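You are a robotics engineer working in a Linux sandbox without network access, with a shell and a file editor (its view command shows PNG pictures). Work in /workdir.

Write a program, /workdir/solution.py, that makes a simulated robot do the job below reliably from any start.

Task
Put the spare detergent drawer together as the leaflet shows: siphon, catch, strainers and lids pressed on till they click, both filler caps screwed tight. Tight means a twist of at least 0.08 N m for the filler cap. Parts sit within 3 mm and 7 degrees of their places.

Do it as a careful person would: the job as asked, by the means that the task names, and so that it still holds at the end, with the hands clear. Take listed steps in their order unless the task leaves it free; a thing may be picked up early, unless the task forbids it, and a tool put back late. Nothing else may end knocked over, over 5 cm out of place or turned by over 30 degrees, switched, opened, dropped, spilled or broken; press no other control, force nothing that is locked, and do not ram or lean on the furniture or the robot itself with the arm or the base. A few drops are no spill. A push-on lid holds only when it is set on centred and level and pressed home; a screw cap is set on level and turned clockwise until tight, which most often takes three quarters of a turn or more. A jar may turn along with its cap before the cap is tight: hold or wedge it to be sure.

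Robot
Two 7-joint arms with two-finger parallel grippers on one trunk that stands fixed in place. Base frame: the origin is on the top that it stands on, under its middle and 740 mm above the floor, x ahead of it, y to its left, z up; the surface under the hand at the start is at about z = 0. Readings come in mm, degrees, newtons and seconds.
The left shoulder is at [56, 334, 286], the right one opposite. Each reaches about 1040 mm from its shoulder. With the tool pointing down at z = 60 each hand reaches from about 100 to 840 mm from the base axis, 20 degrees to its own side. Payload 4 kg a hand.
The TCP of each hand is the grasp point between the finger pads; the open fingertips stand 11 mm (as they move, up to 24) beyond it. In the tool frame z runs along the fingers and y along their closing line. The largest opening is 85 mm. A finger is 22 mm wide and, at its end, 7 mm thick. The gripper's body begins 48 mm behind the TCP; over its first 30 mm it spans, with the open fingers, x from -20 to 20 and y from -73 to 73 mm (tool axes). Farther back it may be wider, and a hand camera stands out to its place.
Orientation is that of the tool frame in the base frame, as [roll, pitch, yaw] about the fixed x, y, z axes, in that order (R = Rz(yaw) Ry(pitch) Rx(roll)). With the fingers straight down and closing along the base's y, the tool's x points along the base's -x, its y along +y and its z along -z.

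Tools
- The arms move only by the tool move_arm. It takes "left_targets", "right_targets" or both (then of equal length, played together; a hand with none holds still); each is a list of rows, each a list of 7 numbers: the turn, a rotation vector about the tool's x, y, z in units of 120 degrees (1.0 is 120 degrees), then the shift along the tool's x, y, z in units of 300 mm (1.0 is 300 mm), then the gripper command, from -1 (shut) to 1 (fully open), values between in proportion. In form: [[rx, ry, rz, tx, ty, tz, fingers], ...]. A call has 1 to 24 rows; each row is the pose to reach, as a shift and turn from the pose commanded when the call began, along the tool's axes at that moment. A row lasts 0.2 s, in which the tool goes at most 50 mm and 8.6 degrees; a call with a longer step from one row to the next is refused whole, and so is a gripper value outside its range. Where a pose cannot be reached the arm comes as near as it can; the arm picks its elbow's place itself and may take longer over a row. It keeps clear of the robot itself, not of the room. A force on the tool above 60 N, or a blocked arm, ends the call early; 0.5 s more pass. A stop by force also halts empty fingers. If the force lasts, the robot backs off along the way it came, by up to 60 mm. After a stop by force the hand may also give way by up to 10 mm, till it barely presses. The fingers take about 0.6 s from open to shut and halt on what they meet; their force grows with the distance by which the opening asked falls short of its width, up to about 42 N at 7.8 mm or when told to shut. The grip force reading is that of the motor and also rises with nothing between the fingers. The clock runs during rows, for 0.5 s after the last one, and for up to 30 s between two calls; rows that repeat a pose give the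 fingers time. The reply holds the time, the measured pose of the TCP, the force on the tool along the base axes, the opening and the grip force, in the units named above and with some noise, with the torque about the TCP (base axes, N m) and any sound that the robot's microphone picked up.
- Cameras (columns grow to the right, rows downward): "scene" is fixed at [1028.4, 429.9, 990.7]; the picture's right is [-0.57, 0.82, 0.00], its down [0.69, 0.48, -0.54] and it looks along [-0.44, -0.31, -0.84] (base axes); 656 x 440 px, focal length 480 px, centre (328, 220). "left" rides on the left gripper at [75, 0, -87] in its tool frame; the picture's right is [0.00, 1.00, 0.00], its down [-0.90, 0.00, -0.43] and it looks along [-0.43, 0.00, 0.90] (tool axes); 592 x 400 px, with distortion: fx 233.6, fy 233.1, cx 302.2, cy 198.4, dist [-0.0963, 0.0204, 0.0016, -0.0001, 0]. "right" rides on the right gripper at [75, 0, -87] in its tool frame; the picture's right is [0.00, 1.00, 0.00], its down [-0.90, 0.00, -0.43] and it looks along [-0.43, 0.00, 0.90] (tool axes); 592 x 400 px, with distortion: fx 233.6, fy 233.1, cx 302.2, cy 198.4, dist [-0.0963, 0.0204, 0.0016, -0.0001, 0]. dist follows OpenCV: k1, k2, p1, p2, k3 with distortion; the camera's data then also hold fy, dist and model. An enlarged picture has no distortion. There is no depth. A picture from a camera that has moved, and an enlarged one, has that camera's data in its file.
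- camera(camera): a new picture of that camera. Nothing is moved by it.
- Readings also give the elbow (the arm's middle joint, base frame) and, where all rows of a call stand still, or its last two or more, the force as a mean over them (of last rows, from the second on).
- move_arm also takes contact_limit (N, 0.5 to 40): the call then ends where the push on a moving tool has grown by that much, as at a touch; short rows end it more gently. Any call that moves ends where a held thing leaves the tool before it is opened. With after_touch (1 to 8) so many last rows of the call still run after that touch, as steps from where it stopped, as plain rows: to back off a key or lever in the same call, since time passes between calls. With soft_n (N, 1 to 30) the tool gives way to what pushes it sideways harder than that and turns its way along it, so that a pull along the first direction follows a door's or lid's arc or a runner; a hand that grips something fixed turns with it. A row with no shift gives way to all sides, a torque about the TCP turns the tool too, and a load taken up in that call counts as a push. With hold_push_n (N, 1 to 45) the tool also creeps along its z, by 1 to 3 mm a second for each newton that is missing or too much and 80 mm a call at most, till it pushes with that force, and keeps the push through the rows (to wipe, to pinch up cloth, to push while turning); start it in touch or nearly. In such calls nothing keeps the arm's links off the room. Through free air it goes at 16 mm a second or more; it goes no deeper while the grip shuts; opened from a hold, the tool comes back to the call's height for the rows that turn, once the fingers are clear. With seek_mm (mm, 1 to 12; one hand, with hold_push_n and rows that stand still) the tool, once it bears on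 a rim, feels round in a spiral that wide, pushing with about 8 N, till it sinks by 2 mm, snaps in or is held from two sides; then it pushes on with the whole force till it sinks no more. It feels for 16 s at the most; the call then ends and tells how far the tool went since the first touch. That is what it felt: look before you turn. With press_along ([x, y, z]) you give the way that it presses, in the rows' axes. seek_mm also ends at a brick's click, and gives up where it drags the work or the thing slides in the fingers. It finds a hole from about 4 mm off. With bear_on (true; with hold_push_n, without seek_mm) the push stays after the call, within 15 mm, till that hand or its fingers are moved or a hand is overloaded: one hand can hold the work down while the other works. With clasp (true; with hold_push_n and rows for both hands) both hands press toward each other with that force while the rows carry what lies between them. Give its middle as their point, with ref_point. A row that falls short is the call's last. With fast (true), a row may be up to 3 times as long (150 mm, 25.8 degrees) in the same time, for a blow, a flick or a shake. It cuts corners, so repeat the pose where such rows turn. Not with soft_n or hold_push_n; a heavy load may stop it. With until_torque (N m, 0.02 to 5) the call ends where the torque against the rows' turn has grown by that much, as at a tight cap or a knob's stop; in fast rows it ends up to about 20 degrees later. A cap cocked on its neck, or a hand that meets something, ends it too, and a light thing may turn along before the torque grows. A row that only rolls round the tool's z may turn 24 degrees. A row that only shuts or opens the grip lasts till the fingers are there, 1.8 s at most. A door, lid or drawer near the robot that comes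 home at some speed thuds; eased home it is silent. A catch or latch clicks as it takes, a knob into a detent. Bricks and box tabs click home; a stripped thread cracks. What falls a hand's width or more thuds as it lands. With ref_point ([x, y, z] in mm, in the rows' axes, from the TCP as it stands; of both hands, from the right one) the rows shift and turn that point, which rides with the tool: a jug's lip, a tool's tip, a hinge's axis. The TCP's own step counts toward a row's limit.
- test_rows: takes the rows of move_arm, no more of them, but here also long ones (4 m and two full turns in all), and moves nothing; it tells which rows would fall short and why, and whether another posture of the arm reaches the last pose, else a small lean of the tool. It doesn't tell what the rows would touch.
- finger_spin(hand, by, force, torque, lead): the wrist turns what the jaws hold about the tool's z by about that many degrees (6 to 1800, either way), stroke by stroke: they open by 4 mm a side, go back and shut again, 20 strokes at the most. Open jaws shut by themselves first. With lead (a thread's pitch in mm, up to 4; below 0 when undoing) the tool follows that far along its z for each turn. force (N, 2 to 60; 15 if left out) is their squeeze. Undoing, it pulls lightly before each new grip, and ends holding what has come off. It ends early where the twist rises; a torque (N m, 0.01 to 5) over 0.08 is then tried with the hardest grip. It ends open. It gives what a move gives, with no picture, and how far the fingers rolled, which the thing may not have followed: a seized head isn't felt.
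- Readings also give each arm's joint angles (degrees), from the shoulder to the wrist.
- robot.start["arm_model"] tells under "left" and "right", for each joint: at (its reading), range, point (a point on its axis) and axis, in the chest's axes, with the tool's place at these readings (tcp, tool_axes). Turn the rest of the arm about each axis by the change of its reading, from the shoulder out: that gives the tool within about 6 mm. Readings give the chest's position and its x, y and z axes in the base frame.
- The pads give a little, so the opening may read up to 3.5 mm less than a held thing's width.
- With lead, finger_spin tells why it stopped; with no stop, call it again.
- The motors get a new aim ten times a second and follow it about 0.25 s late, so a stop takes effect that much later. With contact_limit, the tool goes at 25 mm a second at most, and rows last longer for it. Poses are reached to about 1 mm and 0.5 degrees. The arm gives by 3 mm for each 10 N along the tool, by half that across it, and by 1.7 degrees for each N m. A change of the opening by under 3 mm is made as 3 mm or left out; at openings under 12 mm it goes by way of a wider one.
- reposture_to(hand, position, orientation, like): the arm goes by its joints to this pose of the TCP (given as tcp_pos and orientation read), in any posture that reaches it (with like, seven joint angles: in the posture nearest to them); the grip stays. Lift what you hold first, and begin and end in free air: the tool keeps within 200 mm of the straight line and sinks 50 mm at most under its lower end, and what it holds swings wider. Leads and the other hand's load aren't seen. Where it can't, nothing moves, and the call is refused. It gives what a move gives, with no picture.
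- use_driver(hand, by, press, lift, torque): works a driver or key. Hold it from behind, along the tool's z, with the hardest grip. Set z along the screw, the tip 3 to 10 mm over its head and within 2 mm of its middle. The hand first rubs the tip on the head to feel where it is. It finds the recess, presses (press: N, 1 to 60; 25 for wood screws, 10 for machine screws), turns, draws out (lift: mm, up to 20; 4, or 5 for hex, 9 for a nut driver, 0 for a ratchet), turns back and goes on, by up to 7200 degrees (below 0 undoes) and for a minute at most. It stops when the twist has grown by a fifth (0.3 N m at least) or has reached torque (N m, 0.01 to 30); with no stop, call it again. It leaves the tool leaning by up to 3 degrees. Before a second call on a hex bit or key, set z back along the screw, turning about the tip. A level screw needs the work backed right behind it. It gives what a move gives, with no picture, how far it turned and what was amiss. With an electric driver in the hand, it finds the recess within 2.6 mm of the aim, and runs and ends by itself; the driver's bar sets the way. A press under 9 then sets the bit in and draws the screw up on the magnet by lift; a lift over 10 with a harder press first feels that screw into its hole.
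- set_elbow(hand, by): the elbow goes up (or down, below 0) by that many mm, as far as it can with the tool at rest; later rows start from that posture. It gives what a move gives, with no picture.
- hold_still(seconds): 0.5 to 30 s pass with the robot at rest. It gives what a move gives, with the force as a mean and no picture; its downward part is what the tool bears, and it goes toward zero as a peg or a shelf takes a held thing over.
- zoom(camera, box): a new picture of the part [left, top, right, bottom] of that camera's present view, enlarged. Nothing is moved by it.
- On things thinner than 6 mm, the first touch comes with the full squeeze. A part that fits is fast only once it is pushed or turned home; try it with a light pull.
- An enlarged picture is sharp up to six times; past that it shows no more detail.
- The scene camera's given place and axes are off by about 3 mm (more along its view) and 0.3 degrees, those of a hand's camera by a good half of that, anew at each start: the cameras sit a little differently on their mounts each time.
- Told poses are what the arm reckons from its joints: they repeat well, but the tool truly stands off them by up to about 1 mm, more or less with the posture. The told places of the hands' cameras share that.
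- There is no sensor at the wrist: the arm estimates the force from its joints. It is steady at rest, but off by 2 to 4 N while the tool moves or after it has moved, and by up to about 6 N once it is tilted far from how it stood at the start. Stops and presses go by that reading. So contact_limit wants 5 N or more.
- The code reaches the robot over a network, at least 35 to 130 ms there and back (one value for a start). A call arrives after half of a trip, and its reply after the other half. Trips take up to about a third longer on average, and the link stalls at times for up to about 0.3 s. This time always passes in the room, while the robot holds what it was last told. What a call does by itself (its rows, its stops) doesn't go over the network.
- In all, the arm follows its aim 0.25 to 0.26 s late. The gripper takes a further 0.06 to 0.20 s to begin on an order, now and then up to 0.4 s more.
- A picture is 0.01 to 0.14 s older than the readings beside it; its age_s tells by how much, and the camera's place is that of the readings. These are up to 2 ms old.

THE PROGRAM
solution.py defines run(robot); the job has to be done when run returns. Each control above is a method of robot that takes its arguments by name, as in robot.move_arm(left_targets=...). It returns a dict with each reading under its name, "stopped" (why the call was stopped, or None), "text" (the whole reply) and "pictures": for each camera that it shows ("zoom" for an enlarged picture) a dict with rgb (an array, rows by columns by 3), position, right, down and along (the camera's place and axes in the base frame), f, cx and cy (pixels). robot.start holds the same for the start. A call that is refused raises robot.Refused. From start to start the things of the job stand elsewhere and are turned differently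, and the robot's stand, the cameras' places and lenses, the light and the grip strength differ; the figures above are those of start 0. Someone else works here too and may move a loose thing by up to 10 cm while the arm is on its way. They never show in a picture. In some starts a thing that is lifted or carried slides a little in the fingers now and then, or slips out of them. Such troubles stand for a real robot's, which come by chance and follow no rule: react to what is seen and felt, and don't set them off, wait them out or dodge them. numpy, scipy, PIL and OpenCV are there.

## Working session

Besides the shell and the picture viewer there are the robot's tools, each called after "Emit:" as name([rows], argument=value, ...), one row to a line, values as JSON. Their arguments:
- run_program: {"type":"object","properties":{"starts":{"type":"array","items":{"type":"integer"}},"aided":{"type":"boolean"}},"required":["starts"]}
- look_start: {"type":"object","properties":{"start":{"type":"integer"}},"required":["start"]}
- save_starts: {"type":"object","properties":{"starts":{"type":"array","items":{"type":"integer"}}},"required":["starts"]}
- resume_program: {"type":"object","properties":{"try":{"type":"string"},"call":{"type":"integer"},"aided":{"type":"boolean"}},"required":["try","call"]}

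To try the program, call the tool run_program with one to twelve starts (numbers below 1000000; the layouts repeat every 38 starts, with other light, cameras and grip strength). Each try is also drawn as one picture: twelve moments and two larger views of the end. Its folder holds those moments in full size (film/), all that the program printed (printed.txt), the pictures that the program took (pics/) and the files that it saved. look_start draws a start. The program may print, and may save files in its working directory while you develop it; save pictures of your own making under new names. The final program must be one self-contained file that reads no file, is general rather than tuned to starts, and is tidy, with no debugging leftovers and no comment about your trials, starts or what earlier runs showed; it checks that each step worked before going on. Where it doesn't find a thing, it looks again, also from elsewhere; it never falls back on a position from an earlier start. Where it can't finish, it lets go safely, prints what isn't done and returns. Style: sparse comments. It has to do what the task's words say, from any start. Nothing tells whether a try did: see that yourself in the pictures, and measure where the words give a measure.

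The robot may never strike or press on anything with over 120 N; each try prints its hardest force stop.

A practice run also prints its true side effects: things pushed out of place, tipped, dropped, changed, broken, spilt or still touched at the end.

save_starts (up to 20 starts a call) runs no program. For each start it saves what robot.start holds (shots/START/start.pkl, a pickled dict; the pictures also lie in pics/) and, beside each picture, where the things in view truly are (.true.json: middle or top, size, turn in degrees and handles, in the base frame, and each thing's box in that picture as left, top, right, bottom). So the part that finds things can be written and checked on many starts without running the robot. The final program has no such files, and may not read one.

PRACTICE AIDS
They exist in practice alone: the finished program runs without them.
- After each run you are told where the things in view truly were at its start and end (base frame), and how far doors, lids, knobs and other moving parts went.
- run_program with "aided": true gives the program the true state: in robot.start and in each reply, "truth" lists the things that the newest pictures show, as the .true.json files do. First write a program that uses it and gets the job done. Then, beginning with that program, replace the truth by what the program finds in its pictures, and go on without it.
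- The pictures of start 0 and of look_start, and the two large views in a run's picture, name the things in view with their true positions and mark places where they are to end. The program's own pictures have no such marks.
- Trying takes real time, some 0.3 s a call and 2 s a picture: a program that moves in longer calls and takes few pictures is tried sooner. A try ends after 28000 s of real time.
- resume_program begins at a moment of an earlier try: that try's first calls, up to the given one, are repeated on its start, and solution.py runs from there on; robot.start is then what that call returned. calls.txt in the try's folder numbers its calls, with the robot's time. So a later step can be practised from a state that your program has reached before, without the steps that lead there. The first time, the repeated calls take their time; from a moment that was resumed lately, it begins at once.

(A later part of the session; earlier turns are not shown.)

```bash
cd /workdir; mkdir -p src; cat > src/a_geometry.py <<'E'
import itertools

import cv2
import numpy as np
from scipy.ndimage import gaussian_filter1d
from scipy.spatial import ConvexHull
from scipy.spatial.transform import Rotation

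X, Y, Z = np.eye(3)
SIGNS = np.array(list(itertools.product((-1.0, 1.0), repeat=3)))


# ---------------------------------------------------------------- poses

def unit(v):
    return v / (np.linalg.norm(v, axis=-1, keepdims=True) + 1e-12)


def turn(axis, degrees):
    return Rotation.from_rotvec(np.radians(degrees) * np.asarray(axis, float)).as_matrix()


def pose(R=None, p=(0, 0, 0)):
    T = np.eye(4)
    T[:3, :3] = np.eye(3) if R is None else R
    T[:3, 3] = p
    return T


def inverse(T):
    out = np.zeros_like(T)
    out[..., :3, :3] = np.swapaxes(T[..., :3, :3], -1, -2)
    out[..., :3, 3] = -np.einsum('...ji,...j->...i', T[..., :3, :3], T[..., :3, 3])
    out[..., 3, 3] = 1
    return out


def apply(T, points):
    return np.asarray(points, float) @ T[:3, :3].T + T[:3, 3]


def shifted(T, by):
    out = T.copy()
    out[..., :3, 3] += by
    return out


def twisted(T, twist, about):
    """T shifted by twist[:3] and turned by the rotation vector twist[3:] about a point."""
    R = Rotation.from_rotvec(twist[3:]).as_matrix()
    return pose(R @ T[:3, :3], R @ (T[:3, 3] - about) + about + twist[:3])


def angle_between(A, B):
    trace = np.einsum('...ij,...ij->...', A[..., :3, :3], B[..., :3, :3])
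    return np.degrees(np.arccos(np.clip((trace - 1) / 2, -1, 1)))


def aligned(a, b):
    """The smallest rotation that takes direction a to direction b."""
    axis = np.cross(a, b)
    if np.linalg.norm(axis) < 1e-9:
        axis = np.cross(a, X if abs(a[0]) < 0.9 else Y)
    return turn(unit(axis), np.degrees(np.arccos(np.clip(a @ b, -1, 1))))


# ---------------------------------------------------------------- shapes

class Solid:
    """A convex piece, its edges rounded by the given radius."""

    def __init__(self, points, radius=0.0):
        self.points, self.radius = np.asarray(points, float), radius
        hull = ConvexHull(self.points)
        _, first, face = np.unique(np.round(hull.equations, 4) + 0.0, axis=0,
                                   return_index=True, return_inverse=True)
        face = face.ravel()
        self.planes = hull.equations[first].copy()
        self.planes[:, 3] -= radius
        self.edges = []
        for i, corners in enumerate(hull.simplices):
            for k, j in enumerate(hull.neighbors[i]):
                if face[i] < face[j]:
                    a, b = self.points[np.delete(corners, k)]
                    self.edges.append((a, b, self.planes[face[i], :3], self.planes[face[j], :3]))
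        self.low, self.high = self.points.min(0) - radius, self.points.max(0) + radius

    def distance(self, points):
        return (points @ self.planes[:, :3].T + self.planes[:, 3]).max(-1)


def block(x, y, z, radius=0.0):
    spans = [(-s / 2, s / 2) if np.isscalar(s) else sorted(s) for s in (x, y, z)]
    return Solid(list(itertools.product(*[(a + radius, b - radius) for a, b in spans])), radius)


def circle(diameter, z, at=(0, 0), sides=24):
    a = np.arange(sides) * 2 * np.pi / sides
    return np.c_[at[0] + diameter / 2 * np.cos(a), at[1] + diameter / 2 * np.sin(a), np.full(sides, float(z))]


def oblong(x, y, z, at=(0, 0)):
    return np.array([[at[0] + u * x / 2, at[1] + v * y / 2, z] for u, v in ((1, 1), (-1, 1), (-1, -1), (1, -1))])


def lathe(profile, at=(0, 0)):
    return Solid(np.vstack([circle(d, z, at) for d, z in profile]))


class Shape:
    """Convex solids plus lines drawn on them, with points sampled along all edges."""

    def __init__(self, solids, marks=(), step=3.0):
        self.solids = solids
        self.planes = np.vstack([s.planes for s in solids])
        self.first_plane = np.cumsum([0] + [len(s.planes) for s in solids[:-1]])
        self.corners = np.vstack([s.points for s in solids])
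        self.low = np.min([s.low for s in solids], 0)
        self.high = np.max([s.high for s in solids], 0)
        self.middle = (self.low + self.high) / 2
        self.reach = np.linalg.norm(self.high - self.low) / 2
        self.boxes = np.array([np.r_[s.low + s.high, s.high - s.low] / 2 for s in solids])
        rows = []

        def sample(a, b, n1, n2, radius, crease):
            length = np.linalg.norm(b - a)
            count = max(1, int(round(length / step)))
            for t in (np.arange(count) + 0.5) / count:
                rows.append(np.r_[a + t * (b - a), (b - a) / length, n1, n2, radius, crease, length / count])

        for solid in solids:
            for a, b, n1, n2 in solid.edges:
                sample(a, b, n1, n2, solid.radius, n1 @ n2 < 0.9 and solid.radius < 0.7)
        rows = np.array(rows)
        open_edge = np.ones(len(rows), bool)
        for n, other in ((rows[:, 6:9], rows[:, 9:12]), (rows[:, 9:12], rows[:, 6:9])):
            inward = -unit(other - n * (other * n).sum(1, keepdims=True))
            probe = rows[:, :3] + n * (rows[:, 12:13] + 0.1) + 0.2 * inward
            open_edge &= np.min([s.distance(probe) for s in solids], 0) > 0
        rows = list(rows[open_edge])
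        for loop, normal in marks:
            for a, b in zip(loop, np.roll(loop, -1, 0)):
                n = unit((a + b) / 2 - loop.mean(0)) if normal is None else np.asarray(normal, float)
                sample(a, b, n, n, 0.0, True)
        rows = np.array(rows)
        self.at, self.along, self.n1, self.n2 = rows[:, :3], rows[:, 3:6], rows[:, 6:9], rows[:, 9:12]
        self.radius, self.crease, self.length = rows[:, 12], rows[:, 13] > 0, rows[:, 14]

    def hides(self, eye, points, slack=0.3):
        """Which points (shape frame) lie behind the shape as seen from eye."""
        near = self.planes[:, :3] @ eye + self.planes[:, 3] + slack
        far = points @ self.planes[:, :3].T + self.planes[:, 3] + slack
        cut = near / np.where(np.abs(near - far) < 1e-9, 1e-9, near - far)
        enter = np.where(near > 0, np.where(far < 0, cut, 2.0), 0.0)
        leave = np.where((near <= 0) & (far > 0), cut, 1.0)
        return (np.maximum.reduceat(enter, self.first_plane, 1)
                < np.minimum.reduceat(leave, self.first_plane, 1)).any(1)

    def edges_from(self, eye):
        """The edge points seen from eye: place, direction, outward normal, length, on the outline or not."""
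        ray = unit(eye - self.at)
        f1, f2 = (self.n1 * ray).sum(1) > 0, (self.n2 * ray).sum(1) > 0
        rim = f1 != f2
        across = np.cross(self.along, ray)
        keep = (rim | (self.crease & f1 & f2)) & (np.linalg.norm(across, axis=1) > 0.2)
        out = unit(across) * np.where((across * (self.n1 + self.n2)).sum(1) < 0, -1, 1)[:, None]
        at = self.at + np.where(rim[:, None], out, unit(self.n1 + self.n2)) * self.radius[:, None]
        keep[keep] = ~self.hides(eye, at[keep])
        length = self.length * np.linalg.norm(across, axis=1)
        return at[keep], self.along[keep], out[keep], length[keep], rim[keep]
E
cat > dev/e1.py <<'E'
def run(robot):
    b=B(robot)
    def views(h,c,size,vs,d=210,extra=()):
        for az,el in vs:
            R,p=b.camlook(h,c,d,az,el,-8)
            b.go(h,R,p); b.zoomat(h,c,size)
            for q,s in extra: b.zoomat(h,q,s)
    b.go('left',DOWN,[400,350,300])
    ex=[([405,-30,35],110),([225,0,35],120),([325,0,35],80)]
    views('right',[325,0,25],260,[(0,88),(40,65),(80,55),(20,50),(-30,65),(0,120)],270,ex)
    b.go('right',DOWN,[400,-200,300])
    # hands see each other
    for g in (1,0,-1):
      for yaw in ((0,90) if g==1 else (0,)):
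        b.go('left',Rz(yaw)@DOWN,[380,130,200],g)
        R,p=b.camlook('right',[380,130,260],300,90,15,-10); b.go('right',R,p); b.zoomat('right',[380,130,260],220)
        b.call('zoom',camera='left',box=[150,180,450,400])
    b.go('left',Rz(-90)@DOWN,[380,130,200],1); b.zoomat('right',[380,130,260],220)
    b.go('left',Rz(-90)@DOWN,[380,130,200],-.5); b.zoomat('right',[380,130,260],220);b.call('zoom',camera='left',box=[150,180,450,400])
    b.go('left',Rz(-90)@DOWN,[380,130,200],-1); b.zoomat('right',[380,130,260],220)
    b.go('left',Rz(-20)@DOWN,[380,130,200],1); b.zoomat('right',[380,130,300],320)
    b.call('camera',camera='scene')
E
sed -i "s/^        print('go'.*/        if np.linalg.norm(p1-p)>3 or r['stopped']: print('go',h,np.round(p,1),'err',np.round(p1-p,1),r['stopped'])/" dev/base0.py
cat >> dev/base0.py <<'E'
_call=B.call
LOG=[]
def _c(s,name,**k):
    r=_call(s,name,**k); LOG.append((name,k,{a:b for a,b in r.items() if a not in('pictures',)},{a:b for a,b in s.last.items() if a not in('pictures',)}))
    pickle.dump(LOG,open('log.pkl','wb')); return r
B.call=_c
E
cat dev/base0.py dev/e1.py > solution.py
```

```text
(no output)
```

Emit:
run_program(starts=[22])

```text
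start 22: the program ran to its end; ended at 46 s after 58 calls; force stops 0; side effects: none; picture: runs/006_start22/film.png
truly, at the start (base frame, mm): detergent drawer tray middle [325.0, 0.0, 23.0], turned -90.0 degrees; powder flap middle [567.0, 311.0, 32.0], turned -133.0 degrees; drawer front middle [430.0, -283.0, 37.0], turned 69.0 degrees; detergent tank middle [340.0, 144.0, 30.0], turned -93.0 degrees; softener tank middle [370.0, -137.0, 30.0], turned 100.0 degrees; siphon cap middle [240.0, -363.0, 11.0], turned 154.0 degrees; release catch middle [266.0, 350.0, 9.0], turned 96.0 degrees; strainer middle [481.0, 51.0, 9.0], turned 169.0 degrees; detergent tank lid middle [252.0, 229.0, 11.0], turned 92.0 degrees; filler cap middle [407.0, 264.0, 8.0], turned 31.0 degrees; strainer middle [495.0, -122.0, 9.0], turned -53.0 degrees; softener tank lid middle [202.0, -255.0, 11.0], turned -75.0 degrees; filler cap middle [226.0, -451.0, 8.0], turned -166.0 degrees; catch block middle [428.0, 330.0, 9.0], turned -90.0 degrees; leaflet middle [636.0, -38.0, 133.0], turned -91.0 degrees; dish brush middle [648.0, 530.0, 20.0], turned -82.0 degrees
truly, at the end (base frame, mm): detergent drawer tray middle [325.0, 0.0, 23.0], turned -90.0 degrees; powder flap middle [567.0, 311.0, 32.0], turned -133.0 degrees; drawer front middle [430.0, -283.0, 37.0], turned 69.0 degrees; detergent tank middle [340.0, 144.0, 30.0], turned -93.0 degrees; softener tank middle [370.0, -137.0, 30.0], turned 100.0 degrees; siphon cap middle [240.0, -363.0, 11.0], turned 154.0 degrees; release catch middle [266.0, 350.0, 9.0], turned 96.0 degrees; strainer middle [481.0, 51.0, 9.0], turned 169.0 degrees; detergent tank lid middle [252.0, 229.0, 11.0], turned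 92.0 degrees; filler cap middle [407.0, 264.0, 8.0], turned 31.0 degrees; strainer middle [495.0, -122.0, 9.0], turned -53.0 degrees; softener tank lid middle [202.0, -255.0, 11.0], turned -75.0 degrees; filler cap middle [226.0, -451.0, 8.0], turned -166.0 degrees; catch block middle [428.0, 330.0, 9.0], turned -90.0 degrees; leaflet middle [636.0, -38.0, 133.0], turned -91.0 degrees
```

```bash
cd /workdir; d=$(ls -d runs/* | tail -1); ls $d; python3 mont.py v/a.png 3 1 $(ls $d/pics/*zoom.png | tail -n +25)
```

```text
calls.txt
film
film.png
log.pkl
pics
printed.txt
solution.py
```

View /workdir/v/a.png

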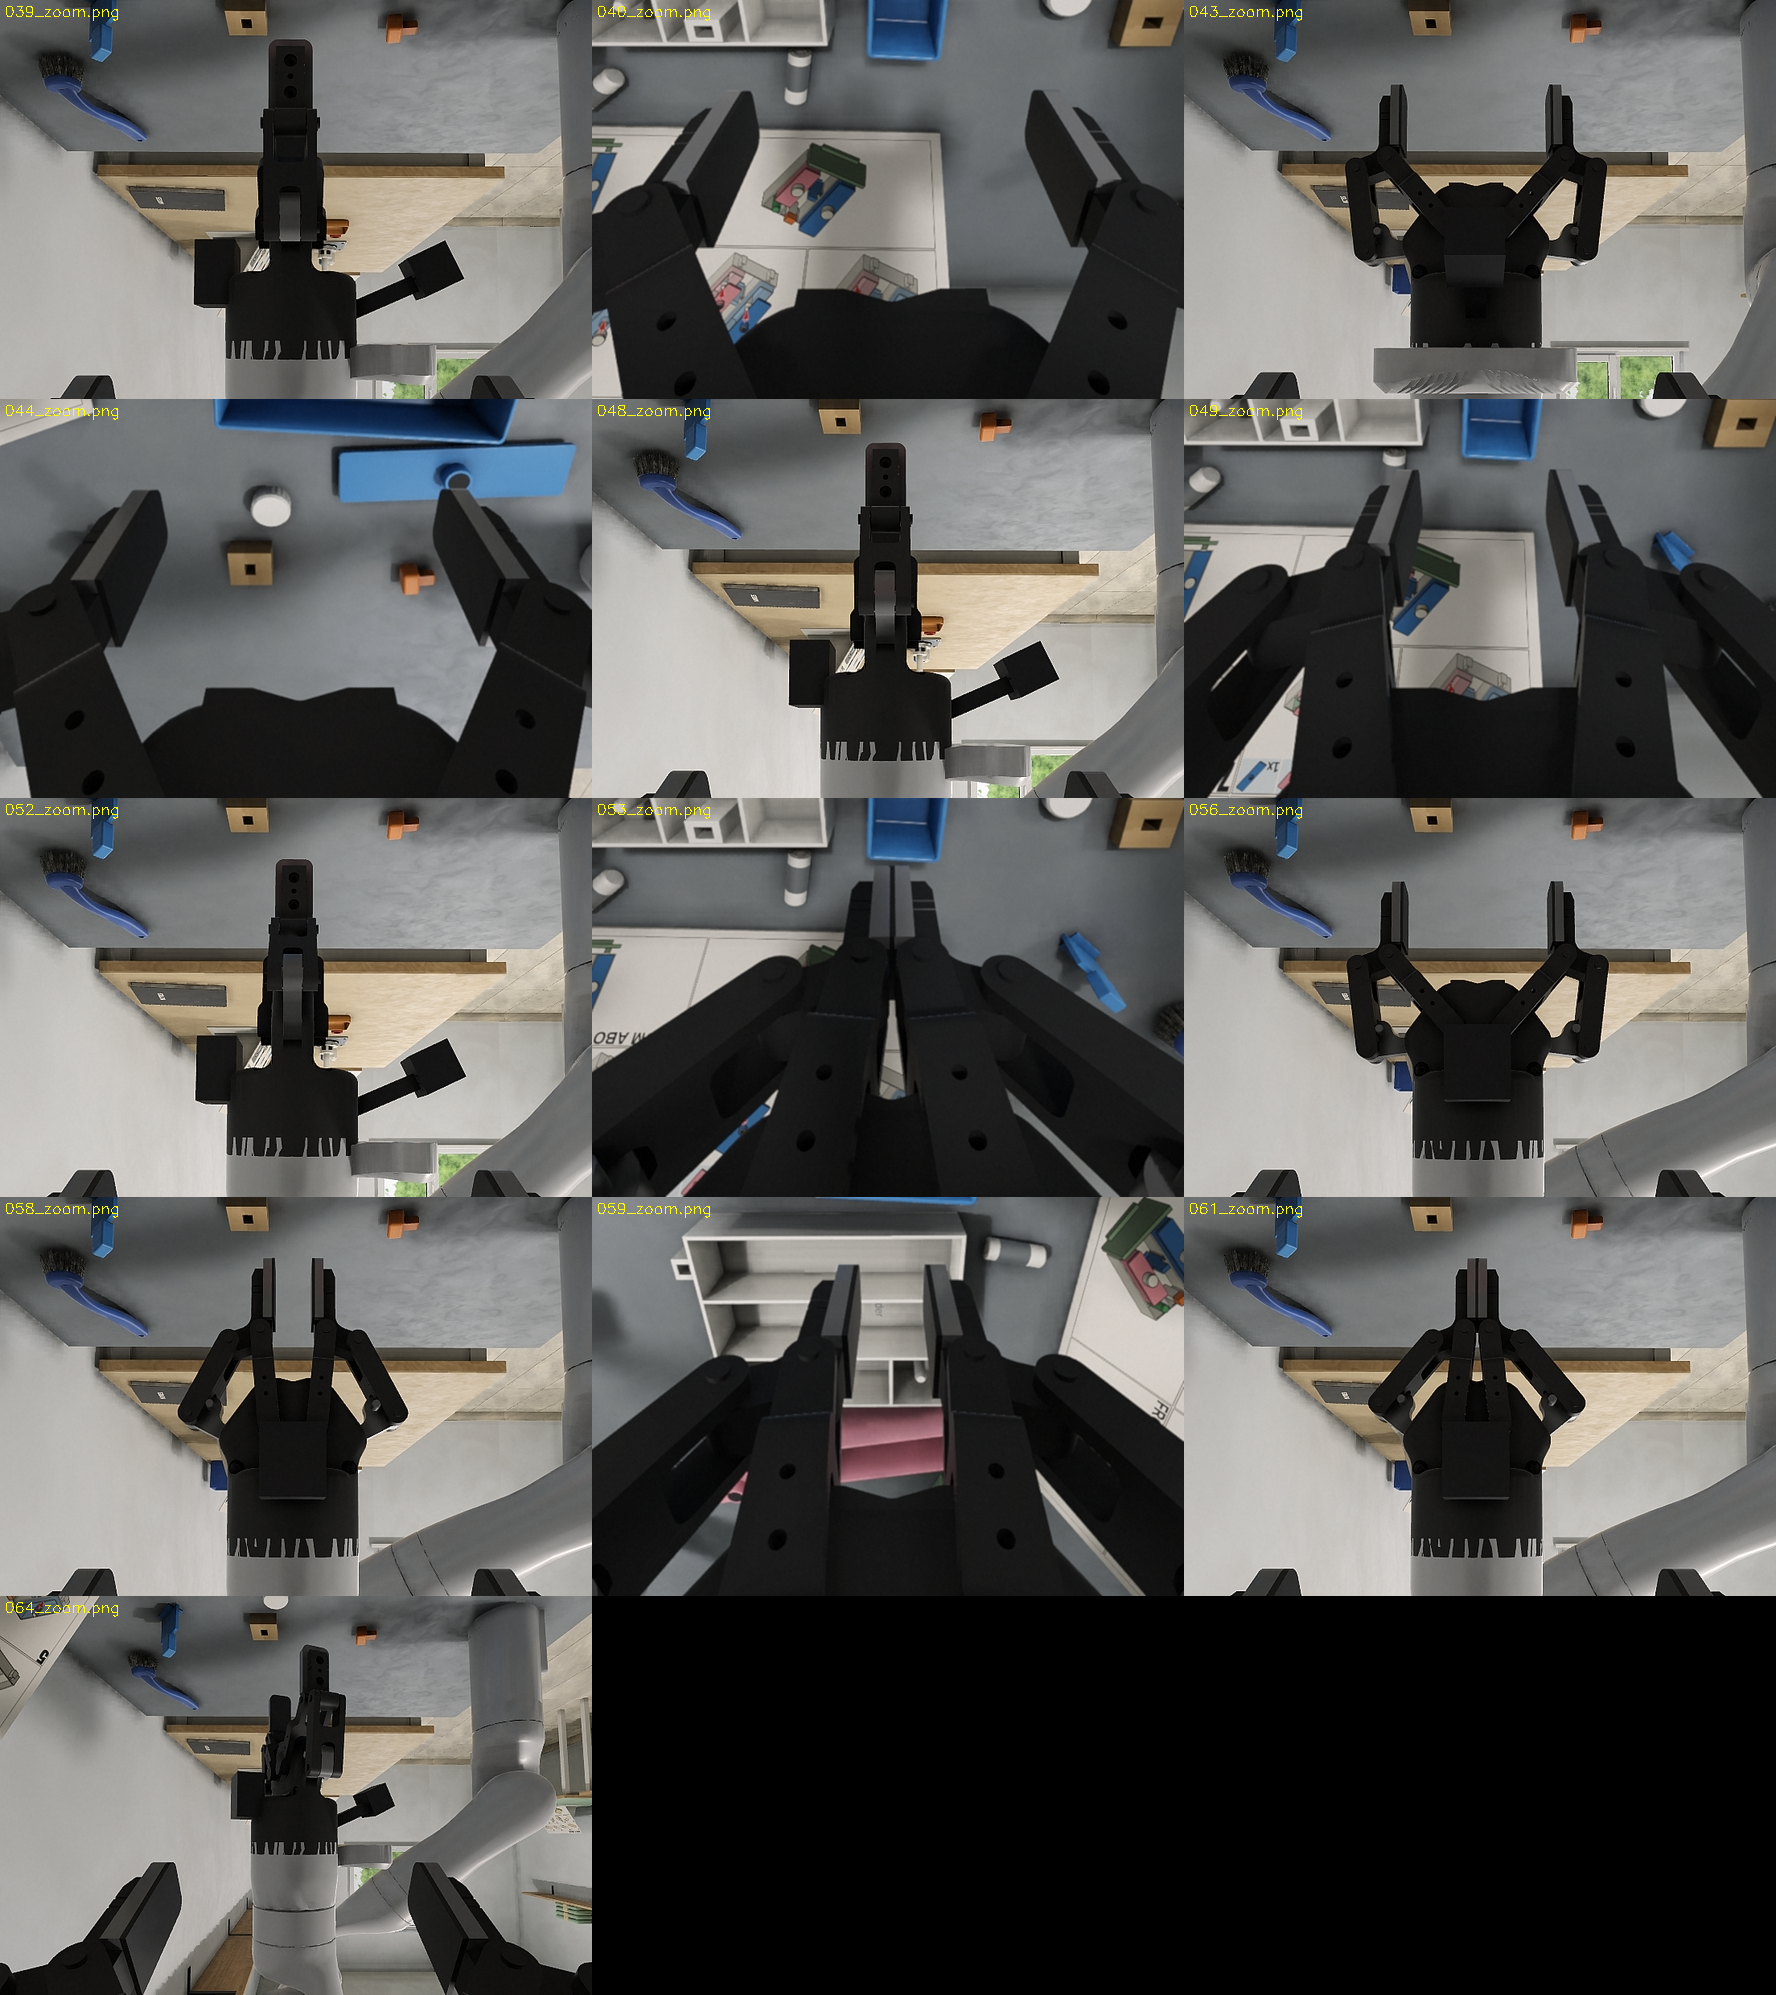

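```bash
cd /workdir; cat > t1.py <<'E'
from ortho import *
import pickle
from scipy.spatial.transform import Rotation as Rot
from mont import mont
LOG=pickle.load(open('runs/006_start22/log.pkl','rb'))
import glob
zs=[l for l in LOG if l[0]=='zoom']; fs=sorted(glob.glob('runs/006_start22/pics/*zoom.png'))
M=dict(zip([int(f.split('/')[-1][:3]) for f in fs],zs))
def rect(n,ax,off=0,s=3.2):
    d=load(f'runs/006_start22/pics/{n:03d}_zoom.png'); st=M[n][3]
    R=Rot.from_euler('xyz',st['left_orientation'],degrees=True).as_matrix(); p=np.array(st['left_tcp_pos'])
    a,z=np.meshgrid(np.arange(-100,110,1/s),np.arange(30,-175,-1/s))
    P=np.zeros(a.shape+(3,)); P[...,ax]=a; P[...,1-ax]=off; P[...,2]=z
    uv=proj(d,P@R.T+p).astype(np.float32)-.5
    im=cv2.remap(d['rgb'][:,:,::-1].copy(),uv[...,0],uv[...,1],cv2.INTER_CUBIC)
    im=(255*(im/255)**.5).astype(np.uint8); g=im.copy()
    for v in range(-100,110,10):
        cv2.line(g,(int((v+100)*s),0),(int((v+100)*s),2000),(0,255,255) if v%50==0 else (255,200,0),1)
    for v in range(30,-175,-10):
        cv2.line(g,(0,int((30-v)*s)),(2000,int((30-v)*s)),(0,255,255) if v%50==0 else (255,200,0),1)
    print(n,st['left_opening'])
    return cv2.addWeighted(im,.7,g,.3,0)
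mont([rect(39,0),rect(43,1),rect(58,1)],3,'v/a.png')
E
python3 t1.py
```

```text
39 85.3
43 85.3
58 21.6
```

View /workdir/v/a.png

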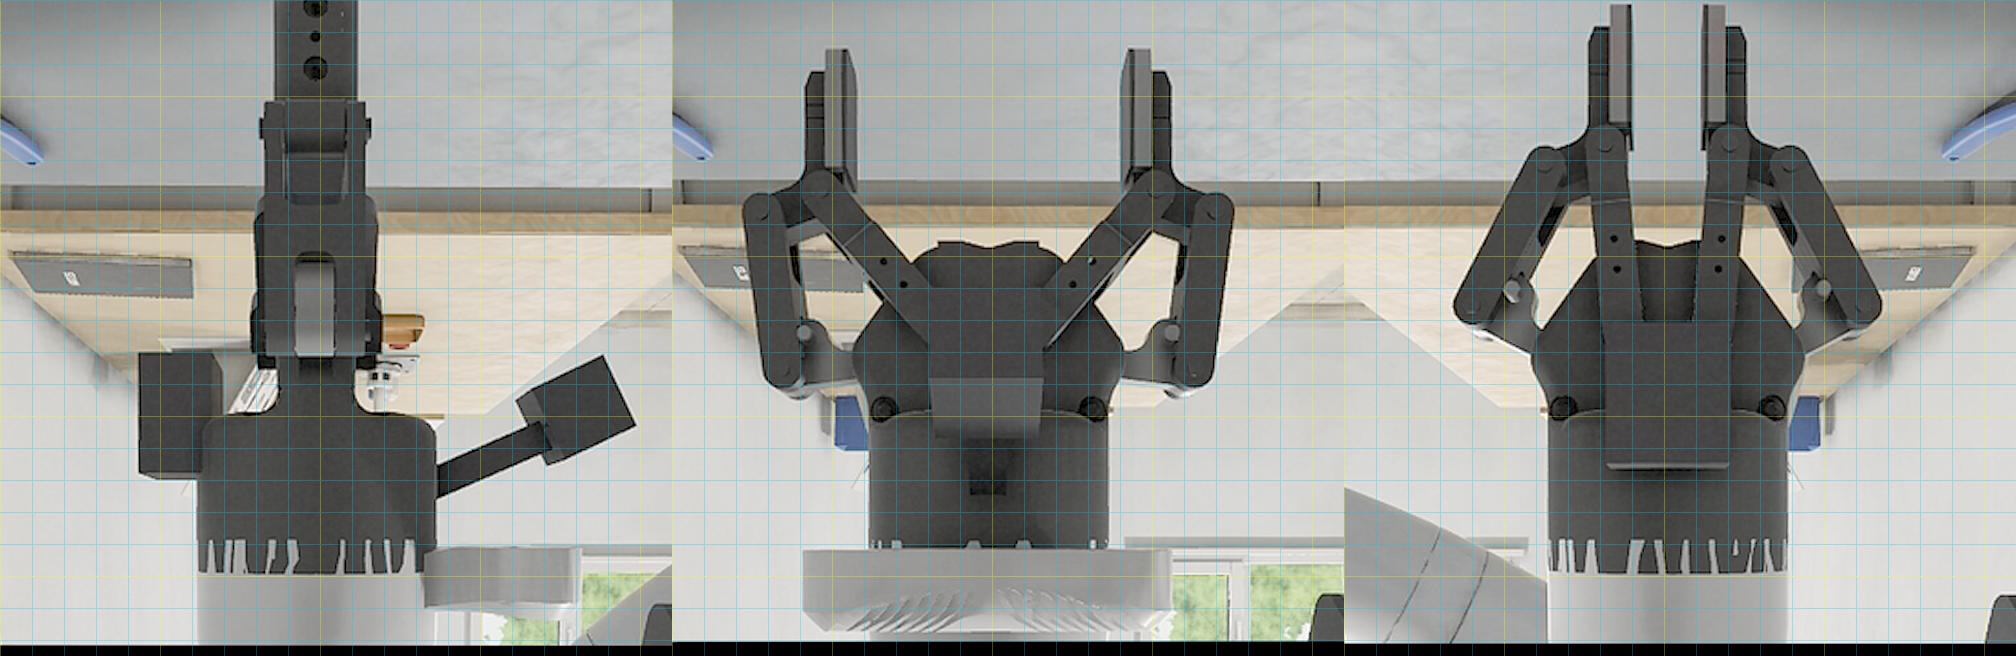

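```bash
cd /workdir; cat > src/c_vision.py <<'E'


# ---------------------------------------------------------------- pictures and edge fitting

class View:
    """An undistorted picture with its camera's pose."""

    def __init__(self, picture, mount=np.eye(4), blockers=(), balance=(1, 1, 1)):
        axes = np.array([picture['right'], picture['down'], picture['along']], float).T
        self.told = pose(Rotation.from_matrix(axes).as_matrix(), picture['position'])
        self.T = self.told @ mount
        self.f, self.centre = picture['f'], np.array([picture['cx'], picture['cy']]) - 0.5
        self.rgb = np.asarray(picture['rgb'], np.float32) * np.float32(balance)
        self.size = np.array(self.rgb.shape[1::-1])
        self.blockers = list(blockers)
        self.blurs = {}

    @property
    def eye(self):
        return self.T[:3, 3]

    def project(self, points):
        q = (points - self.eye) @ self.T[:3, :3]
        depth = np.maximum(q[..., 2], 1e-3)
        return self.centre + self.f * q[..., :2] / depth[..., None], depth

    def rays(self, pixels):
        q = (np.asarray(pixels, float) - self.centre) / self.f
        return unit(np.concatenate([q, np.ones(q.shape[:-1] + (1,))], -1) @ self.T[:3, :3].T)

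    def on_level(self, pixels, z):
        rays = self.rays(pixels)
        return self.eye + rays * ((z - self.eye[2]) / np.minimum(rays[..., 2], -1e-3))[..., None]

    def inside(self, pixels, border=2):
        return ((pixels > border) & (pixels < self.size - 1 - border)).all(-1)

    def sees(self, points, others=()):
        seen = self.inside(self.project(points)[0])
        for shape, T in self.blockers + list(others):
            back = inverse(T)
            eye, local = apply(back, self.eye), apply(back, points)
            ray = local - eye
            t = np.clip(ray @ (shape.middle - eye) / (ray * ray).sum(1), 0, 1)
            near = seen & (np.linalg.norm(eye + t[:, None] * ray - shape.middle, axis=1) < shape.reach)
            if near.any():
                seen[near] = ~shape.hides(eye, local[near])
        return seen

    def colours(self, pixels, blur=0.8):
        blur = round(blur * 2) / 2 or 0.5
        if blur not in self.blurs:
            self.blurs[blur] = cv2.GaussianBlur(self.rgb, (0, 0), blur)
        flat = np.asarray(pixels, np.float32).reshape(len(pixels), -1, 2)
        found = cv2.remap(self.blurs[blur], flat, None, cv2.INTER_LINEAR, borderMode=cv2.BORDER_REPLICATE)
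        return found.reshape(np.shape(pixels)[:-1] + (3,))


def edge_peaks(view, pixels, normals, reach, tint, outline):
    """Along each normal: the offsets (px) and strengths of the four clearest edges."""
    step = max(0.75, reach / 24)
    count = int(np.ceil(reach / step)) + 4
    offsets = np.arange(-count, count + 1) * step
    lines = pixels[:, None] + normals[:, None] * offsets[:, None]
    aside = normals[:, None, ::-1] * (1, -1) * max(1.5, step)
    profile = sum(view.colours(lines + k * aside, max(1.0, 0.6 * step)) for k in (-1, 0, 1)) / 3
    inner, outer = profile[:, :-4], profile[:, 4:]
    change = gaussian_filter1d(profile, 0.8, axis=1, order=1)[:, 2:-2] * 4
    grey = change.mean(-1)
    slope = np.sqrt(grey ** 2 + 3 * ((change - grey[..., None]) ** 2).sum(-1))
    contrast = slope / ((inner + outer).mean(-1) / 2 + 25)
    left, mid, right = slope[:, :-2], slope[:, 1:-1], slope[:, 2:]
    where = offsets[3:-3] + step * np.clip(0.5 * (left - right) / np.minimum(left - 2 * mid + right, -1e-6), -1, 1)
    contrast = contrast[:, 1:-1]
    strength = ((mid > left) & (mid >= right)) * contrast ** 2 / (contrast ** 2 + 0.045 ** 2)
    strength *= np.clip(contrast / (0.3 * contrast.max(1, keepdims=True) + 1e-6), 0.3, 1)
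    if tint is not None:
        fall = np.clip(0.5 + (tint(inner) - tint(outer))[:, 1:-1] * 3, 0, 1)
        strength *= np.where(outline[:, None], 0.3 + 0.7 * fall, 0.65)
    best = np.argsort(-strength, axis=1)[:, :4]
    return np.take_along_axis(where, best, 1), np.take_along_axis(strength, best, 1)


class Edges:
    """A shape's visible edge points in some views, with the picture edges found near them (mm)."""

    def __init__(self, shape, T, views, reach, tint=None, others=(), most=260):
        parts = []
        about = apply(T, shape.middle)
        for index, view in enumerate(views):
            at, along, out, length, rim = shape.edges_from(apply(inverse(T), view.eye))
            at, along, out = apply(T, at), along @ T[:3, :3].T, out @ T[:3, :3].T
            keep = np.flatnonzero(view.sees(at, others) & (at[:, 2] > -3))
            if len(keep) < 4:
                continue
            thin = max(1.0, len(keep) / most)
            keep = keep[(np.arange(int(len(keep) / thin)) * thin).astype(int)]
            at, along, out, length, rim = at[keep], along[keep], out[keep], length[keep] * thin, rim[keep]
            pixels, depth = view.project(at)
            normal = unit(view.project(at + 0.1 * along)[0] - pixels)[:, ::-1] * (1, -1)
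            moved = (view.project(at + 0.1 * out)[0] - pixels) * 10
            scale = (normal * moved).sum(1)
            normal, scale = normal * np.sign(scale)[:, None], np.abs(scale)
            pixel = 1 / np.median(scale)
            offsets, strength = edge_peaks(view, pixels, normal, max(4.0, reach / pixel), tint, rim)
            parts.append((at, out, length, offsets / scale[:, None], strength,
                          np.full(len(at), pixel), np.full(len(at), index)))
        self.count = sum(len(p[0]) for p in parts)
        if self.count:
            self.at, self.out, self.length, self.offsets, self.strength, self.pixel, self.view = (
                np.concatenate(c) for c in zip(*parts))
            self.gain = np.c_[self.out, np.cross(self.at - about, self.out)]
            self.weight = self.length / self.length.sum()

    def support(self, moves, width):
        """How well each row of moves (mm along the normals) puts the points on picture edges."""
        miss = (self.offsets.astype(np.float32) - moves[..., None].astype(np.float32)) / width[:, None].astype(np.float32)
        return (self.strength.astype(np.float32) / (1 + miss * miss) ** 2).max(-1) @ self.weight

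    def matches(self, moves, width):
        miss = self.offsets - moves[:, None]
        worth = self.strength / (1 + (miss / width[:, None]) ** 2) ** 2
        best = worth.argmax(1)[:, None]
        return np.take_along_axis(miss, best, 1)[:, 0], np.take_along_axis(worth, best, 1)[:, 0]


class Fit:
    def __init__(self, T, score=0.0, seen=0.0, covariance=None):
        self.T, self.score, self.seen, self.covariance = T, score, seen, covariance


def spread(shift=(0, 0, 0), swing=(0, 0, 0), axes=np.eye(3)):
    """Standard deviations (mm, degrees) along and about some axes, as columns of twists."""
    columns = np.zeros((6, 6))
    columns[:3, :3] = axes * np.broadcast_to(shift, 3)
    columns[3:, 3:] = axes * np.radians(np.broadcast_to(swing, 3))
    return columns[:, np.abs(columns).sum(0) > 0]


def fit(shape, start, views, prior, tint=None, others=(), wobble=0.0, search=True):
    """Move a shape from its start pose, within the prior, until its edges lie on those of the views.

    Each view may stand off its reckoned place by about wobble mm.
    """
    about = apply(start, shape.middle)
    size = prior.shape[1]
    lever = np.r_[1, 1, 1, [0.8 * shape.reach] * 3]
    reach = 2.5 * np.sqrt(((prior * lever[:, None]) ** 2).sum(1)).max() + 2 * wobble
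    x = np.zeros(size + (3 * len(views) if wobble else 0))
    random = np.random.default_rng(1)
    fine = 0
    for stage in range(8):
        edges = Edges(shape, twisted(start, prior @ x[:size], about), views, reach, tint, others)
        if edges.count < 8:
            return Fit(start)
        gain = edges.gain @ prior
        floor = np.maximum(1.3 * edges.pixel, 0.3)
        if search and reach > 4 * np.median(floor) + 2 * wobble:
            mean, cloud = np.zeros(size), random.normal(size=(150 * size, size))
            cloud *= min(1.3, 0.5 * reach / (np.abs(gain).sum(1).mean() / 2 + 1e-6))
            for shrink in (4, 6, 9):
                tries = np.vstack([np.zeros(size), mean, mean + cloud])
                worth = edges.support(tries @ gain.T, np.maximum(floor + wobble, reach / shrink))
                worth -= 0.002 * ((tries + x[:size]) ** 2).sum(1)
                elite = tries[np.argsort(-worth)[:4 * size]]
                mean = elite[0]
                cloud = random.normal(size=(100 * size, len(elite))) @ (elite - elite.mean(0)) / np.sqrt(len(elite))
        else:
            mean = np.zeros(size)
        if wobble:
            mine = edges.view[:, None] == np.arange(len(views))
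            gain = np.c_[gain, (mine[:, :, None] * edges.out[:, None] * wobble).reshape(edges.count, -1)]
        step = np.r_[mean, x[size:]]
        base = np.r_[x[:size], np.zeros(len(x) - size)]
        noise = np.maximum(0.6 * edges.pixel, 0.1)
        for shrink in (4, 5, 6, 8, 10, 12):
            miss, worth = edges.matches(gain @ step, np.maximum(floor, reach / shrink))
            weight = worth * edges.weight * 16 * np.sqrt(len(views)) / noise ** 2
            information = (gain.T * weight) @ gain + np.eye(len(x))
            step += np.linalg.solve(information, gain.T @ (weight * miss) - base - step)
        x = base + step
        least = 4 * np.median(floor) + 2 * wobble
        fine += reach <= least
        if fine == 2:
            break
        reach = max(reach / 2.5, 0.99 * least)
    score = edges.matches(gain @ step, 1.5 * floor)[1] @ edges.weight
    covariance = prior @ np.linalg.inv(information)[:size, :size] @ prior.T
    return Fit(twisted(start, prior @ x[:size], about), score, edges.length.sum() / len(views), covariance)
E
cat > meas.py <<'E'
import glob,json,pickle,sys,time
exec(open('src/a_geometry.py').read()); exec(open('src/c_vision.py').read())
from ortho import load
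from mont import mont
from scipy.spatial import cKDTree
np.set_printoptions(precision=2,suppress=True,linewidth=160)
def draw(view,items,sc=1,gam=.7):
    im=(255*(np.clip(view.rgb,0,255)/255)**gam).astype(np.uint8)[:,:,::-1].copy()
    im=cv2.resize(im,None,fx=sc,fy=sc,interpolation=cv2.INTER_CUBIC)
    for shape,T in items:
        at,al,out,ln,rim=shape.edges_from(apply(inverse(T),view.eye)); at=apply(T,at)
        s=view.sees(at); px=(view.project(at[s])[0]+.5)*sc-.5
        for (u,v),r in zip(px,rim[s]): cv2.circle(im,(int(u*16),int(v*16)),14,(0,0,255) if r else (0,255,255),-1,cv2.LINE_AA,4)
    return im
def measure(build,par,free,Ts,groups,its=6,reach=2.5,prior=None,tint=None):
    """groups: list of lists of views sharing one pose Ts[k]"""
    par=dict(par); Ts=list(Ts)
    pr=spread(3,1.0) if prior is None else prior
    for it in range(its):
        sh=build(**par)
        D=[]
        for k in free:
            s2=build(**{**par,k:par[k]+.02}); d,j=cKDTree(np.c_[s2.at,s2.n1+s2.n2]).query(np.c_[sh.at,sh.n1+sh.n2])
            dd=(s2.at[j]-sh.at); dd-=sh.along*(dd*sh.along).sum(1,keepdims=True); dd[np.linalg.norm(dd,axis=1)>.1]=0
            D.append((dd/.02,(s2.radius[j]-sh.radius)/.02))
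        tree=cKDTree(sh.at); n=len(free); m=pr.shape[1]; N=n+m*len(groups); H=np.eye(N)*1.; H[:n,:n]*=.2; g=np.zeros(N); sc=[]
        for k,vs in enumerate(groups):
            if it==0: Ts[k]=fit(sh,Ts[k],vs,pr,tint).T
            e=Edges(sh,Ts[k],vs,reach,tint,most=900)
            miss,w=e.matches(np.zeros(e.count),np.maximum(1.5*e.pixel,reach/2/(1+it*.7))); sc.append(w@e.weight)
            j=tree.query(apply(inverse(Ts[k]),e.at))[1]; J=np.zeros((e.count,N))
            for a,(dd,dr) in enumerate(D): J[:,a]=((dd[j]@Ts[k][:3,:3].T)*e.out).sum(1)+dr[j]
            J[:,n+m*k:n+m*k+m]=e.gain@pr
            w=w*e.length/3/np.maximum(e.pixel,.2)**2; H+=(J.T*w)@J; g+=J.T@(w*miss)
        x=np.linalg.solve(H,g)
        for a,kk in enumerate(free): par[kk]+=x[a]
        for k in range(len(groups)): Ts[k]=twisted(Ts[k],pr@x[n+m*k:n+m*k+m],apply(Ts[k],sh.middle))
    sd=np.sqrt(np.diag(np.linalg.inv(H)))
    print(' '.join(f'{k}={par[k]:.2f}({sd[a]:.2f})' for a,k in enumerate(free)),np.array(sc))
    return par,Ts,build(**par)
def V(run,ns): 
    d=glob.glob(f'runs/{run:03d}_*')[0]
    return [View(load(f'{d}/pics/{n:03d}_zoom.png')) for n in ns]
E
cat > t2.py <<'E'
from meas import *
def tray(W=169.6,L=198.8,t=2.4,H=45,fl=3,dv=28.75,cr=46,cw=23.8,cd=17,cy=88.5,ch=45,hw=12.8,hd=9,px=56,py=72,pd=10,ph=35,pc=1.2,rg=5,rt=2.4,rx=23.5,rh=41,ry=-10,sx=55,sw=18,sd=17,sh=35,shw=9.2,shd=9.2,sy=8):
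    a,b=W/2,L/2
    S=[block(W,L,(0,fl))]
    for s in(1,-1):
        S+=[block((s*a,s*(a-t)),L,(0,H)),block(W,(s*b,s*(b-t)),(0,H)),block((s*(dv-t/2),s*(dv+t/2)),L-1,(1,H))]
        for u in(1,-1): S.append(block((s*rx,s*dv),(ry+u*rg/2,ry+u*(rg/2+rt)),(1,rh)))
        S.append(block((s*sx-sw/2,s*sx+sw/2),(-b-sd,-b+1),(0,sh)))
    S+=[block((dv,a-1),(cr-t/2,cr+t/2),(1,H)),block(cw,(cy-cd/2,b-1),(1,ch)),lathe([(pd,1),(pd,ph-pc),(pd-2*pc,ph)],(px,py))]
    M=[(oblong(hw,hd,ch,(0,cy)),Z)]+[(oblong(shw,shd,sh,(s*sx,-b-sy)),Z) for s in(1,-1)]
    return Shape(S,M)
import inspect
par={k:v.default for k,v in inspect.signature(tray).parameters.items()}
fs=sorted(int(f[-12:-9]) for f in glob.glob('runs/006_start22/pics/*zoom.png'))[:24]
G=[V(6,fs[4*i:4*i+4]) for i in range(6)]+[V(4,range(4,10))]
T0=pose(turn(Z,-90),(332,-1,0))
t0=time.time()
par,Ts,sh=measure(tray,par,[k for k in par if k not in('H',)],[T0]*7,G,its=7,reach=3)
par,Ts,sh=measure(tray,par,[k for k in par if k not in('H',)],Ts,G,its=4,reach=1.2)
print(time.time()-t0)
for T in Ts: print(T[:3,3],Rotation.from_matrix(T[:3,:3]).as_euler('xyz',degrees=True))
mont([draw(G[i][j],[(sh,Ts[i])],1.1) for i in (2,5) for j in (1,2,3)],3,'v/a.png')
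E
python3 t2.py
```

```text
W=172.92(0.07) L=203.44(0.07) t=2.88(0.01) fl=3.00(2.24) dv=29.53(0.01) cr=46.86(0.03) cw=24.18(0.05) cd=18.27(0.10) cy=90.62(0.06) ch=44.96(0.06) hw=13.05(0.09) hd=9.03(0.07) px=57.33(0.04) py=73.38(0.06) pd=10.41(0.05) ph=37.15(0.14) pc=0.76(0.07) rg=5.34(0.06) rt=2.85(0.05) rx=24.06(0.02) rh=42.73(0.07) ry=-10.19(0.03) sx=56.02(0.03) sw=18.11(0.05) sd=16.27(0.04) sh=39.95(0.06) shw=9.29(0.07) shd=9.18(0.10) sy=8.20(0.05) [0.86 0.86 0.86 0.81 0.81 0.81 0.84]
W=173.63(0.65) L=204.26(0.76) t=2.88(0.01) fl=3.00(2.24) dv=29.65(0.11) cr=47.05(0.18) cw=24.27(0.10) cd=18.34(0.12) cy=90.99(0.34) ch=44.97(0.06) hw=13.11(0.10) hd=9.07(0.08) px=57.56(0.22) py=73.69(0.28) pd=10.43(0.07) ph=38.10(0.12) pc=0.39(0.06) rg=5.36(0.07) rt=2.87(0.05) rx=24.16(0.09) rh=42.72(0.07) ry=-10.22(0.05) sx=56.25(0.21) sw=18.18(0.08) sd=16.34(0.07) sh=39.93(0.06) shw=9.32(0.07) shd=9.38(0.08) sy=8.31(0.05) [0.89 0.87 0.87 0.84 0.83 0.83 0.87]
22.687100648880005
[332.37  -1.    -6.91] [ -0.16  -0.06 -90.13]
[335.38   0.97  -6.36] [ -0.08  -0.17 -90.18]
[334.31   3.29  -6.23] [  0.01  -0.2  -90.19]
[337.91   0.75  -5.29] [ -0.11  -0.02 -90.2 ]
[335.05  -2.24  -6.47] [ -0.11   0.09 -90.19]
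[328.57  -0.99  -5.52] [ -0.27  -0.15 -90.03]
[332.65  -0.92  -6.63] [ -0.17  -0.02 -90.16]
```

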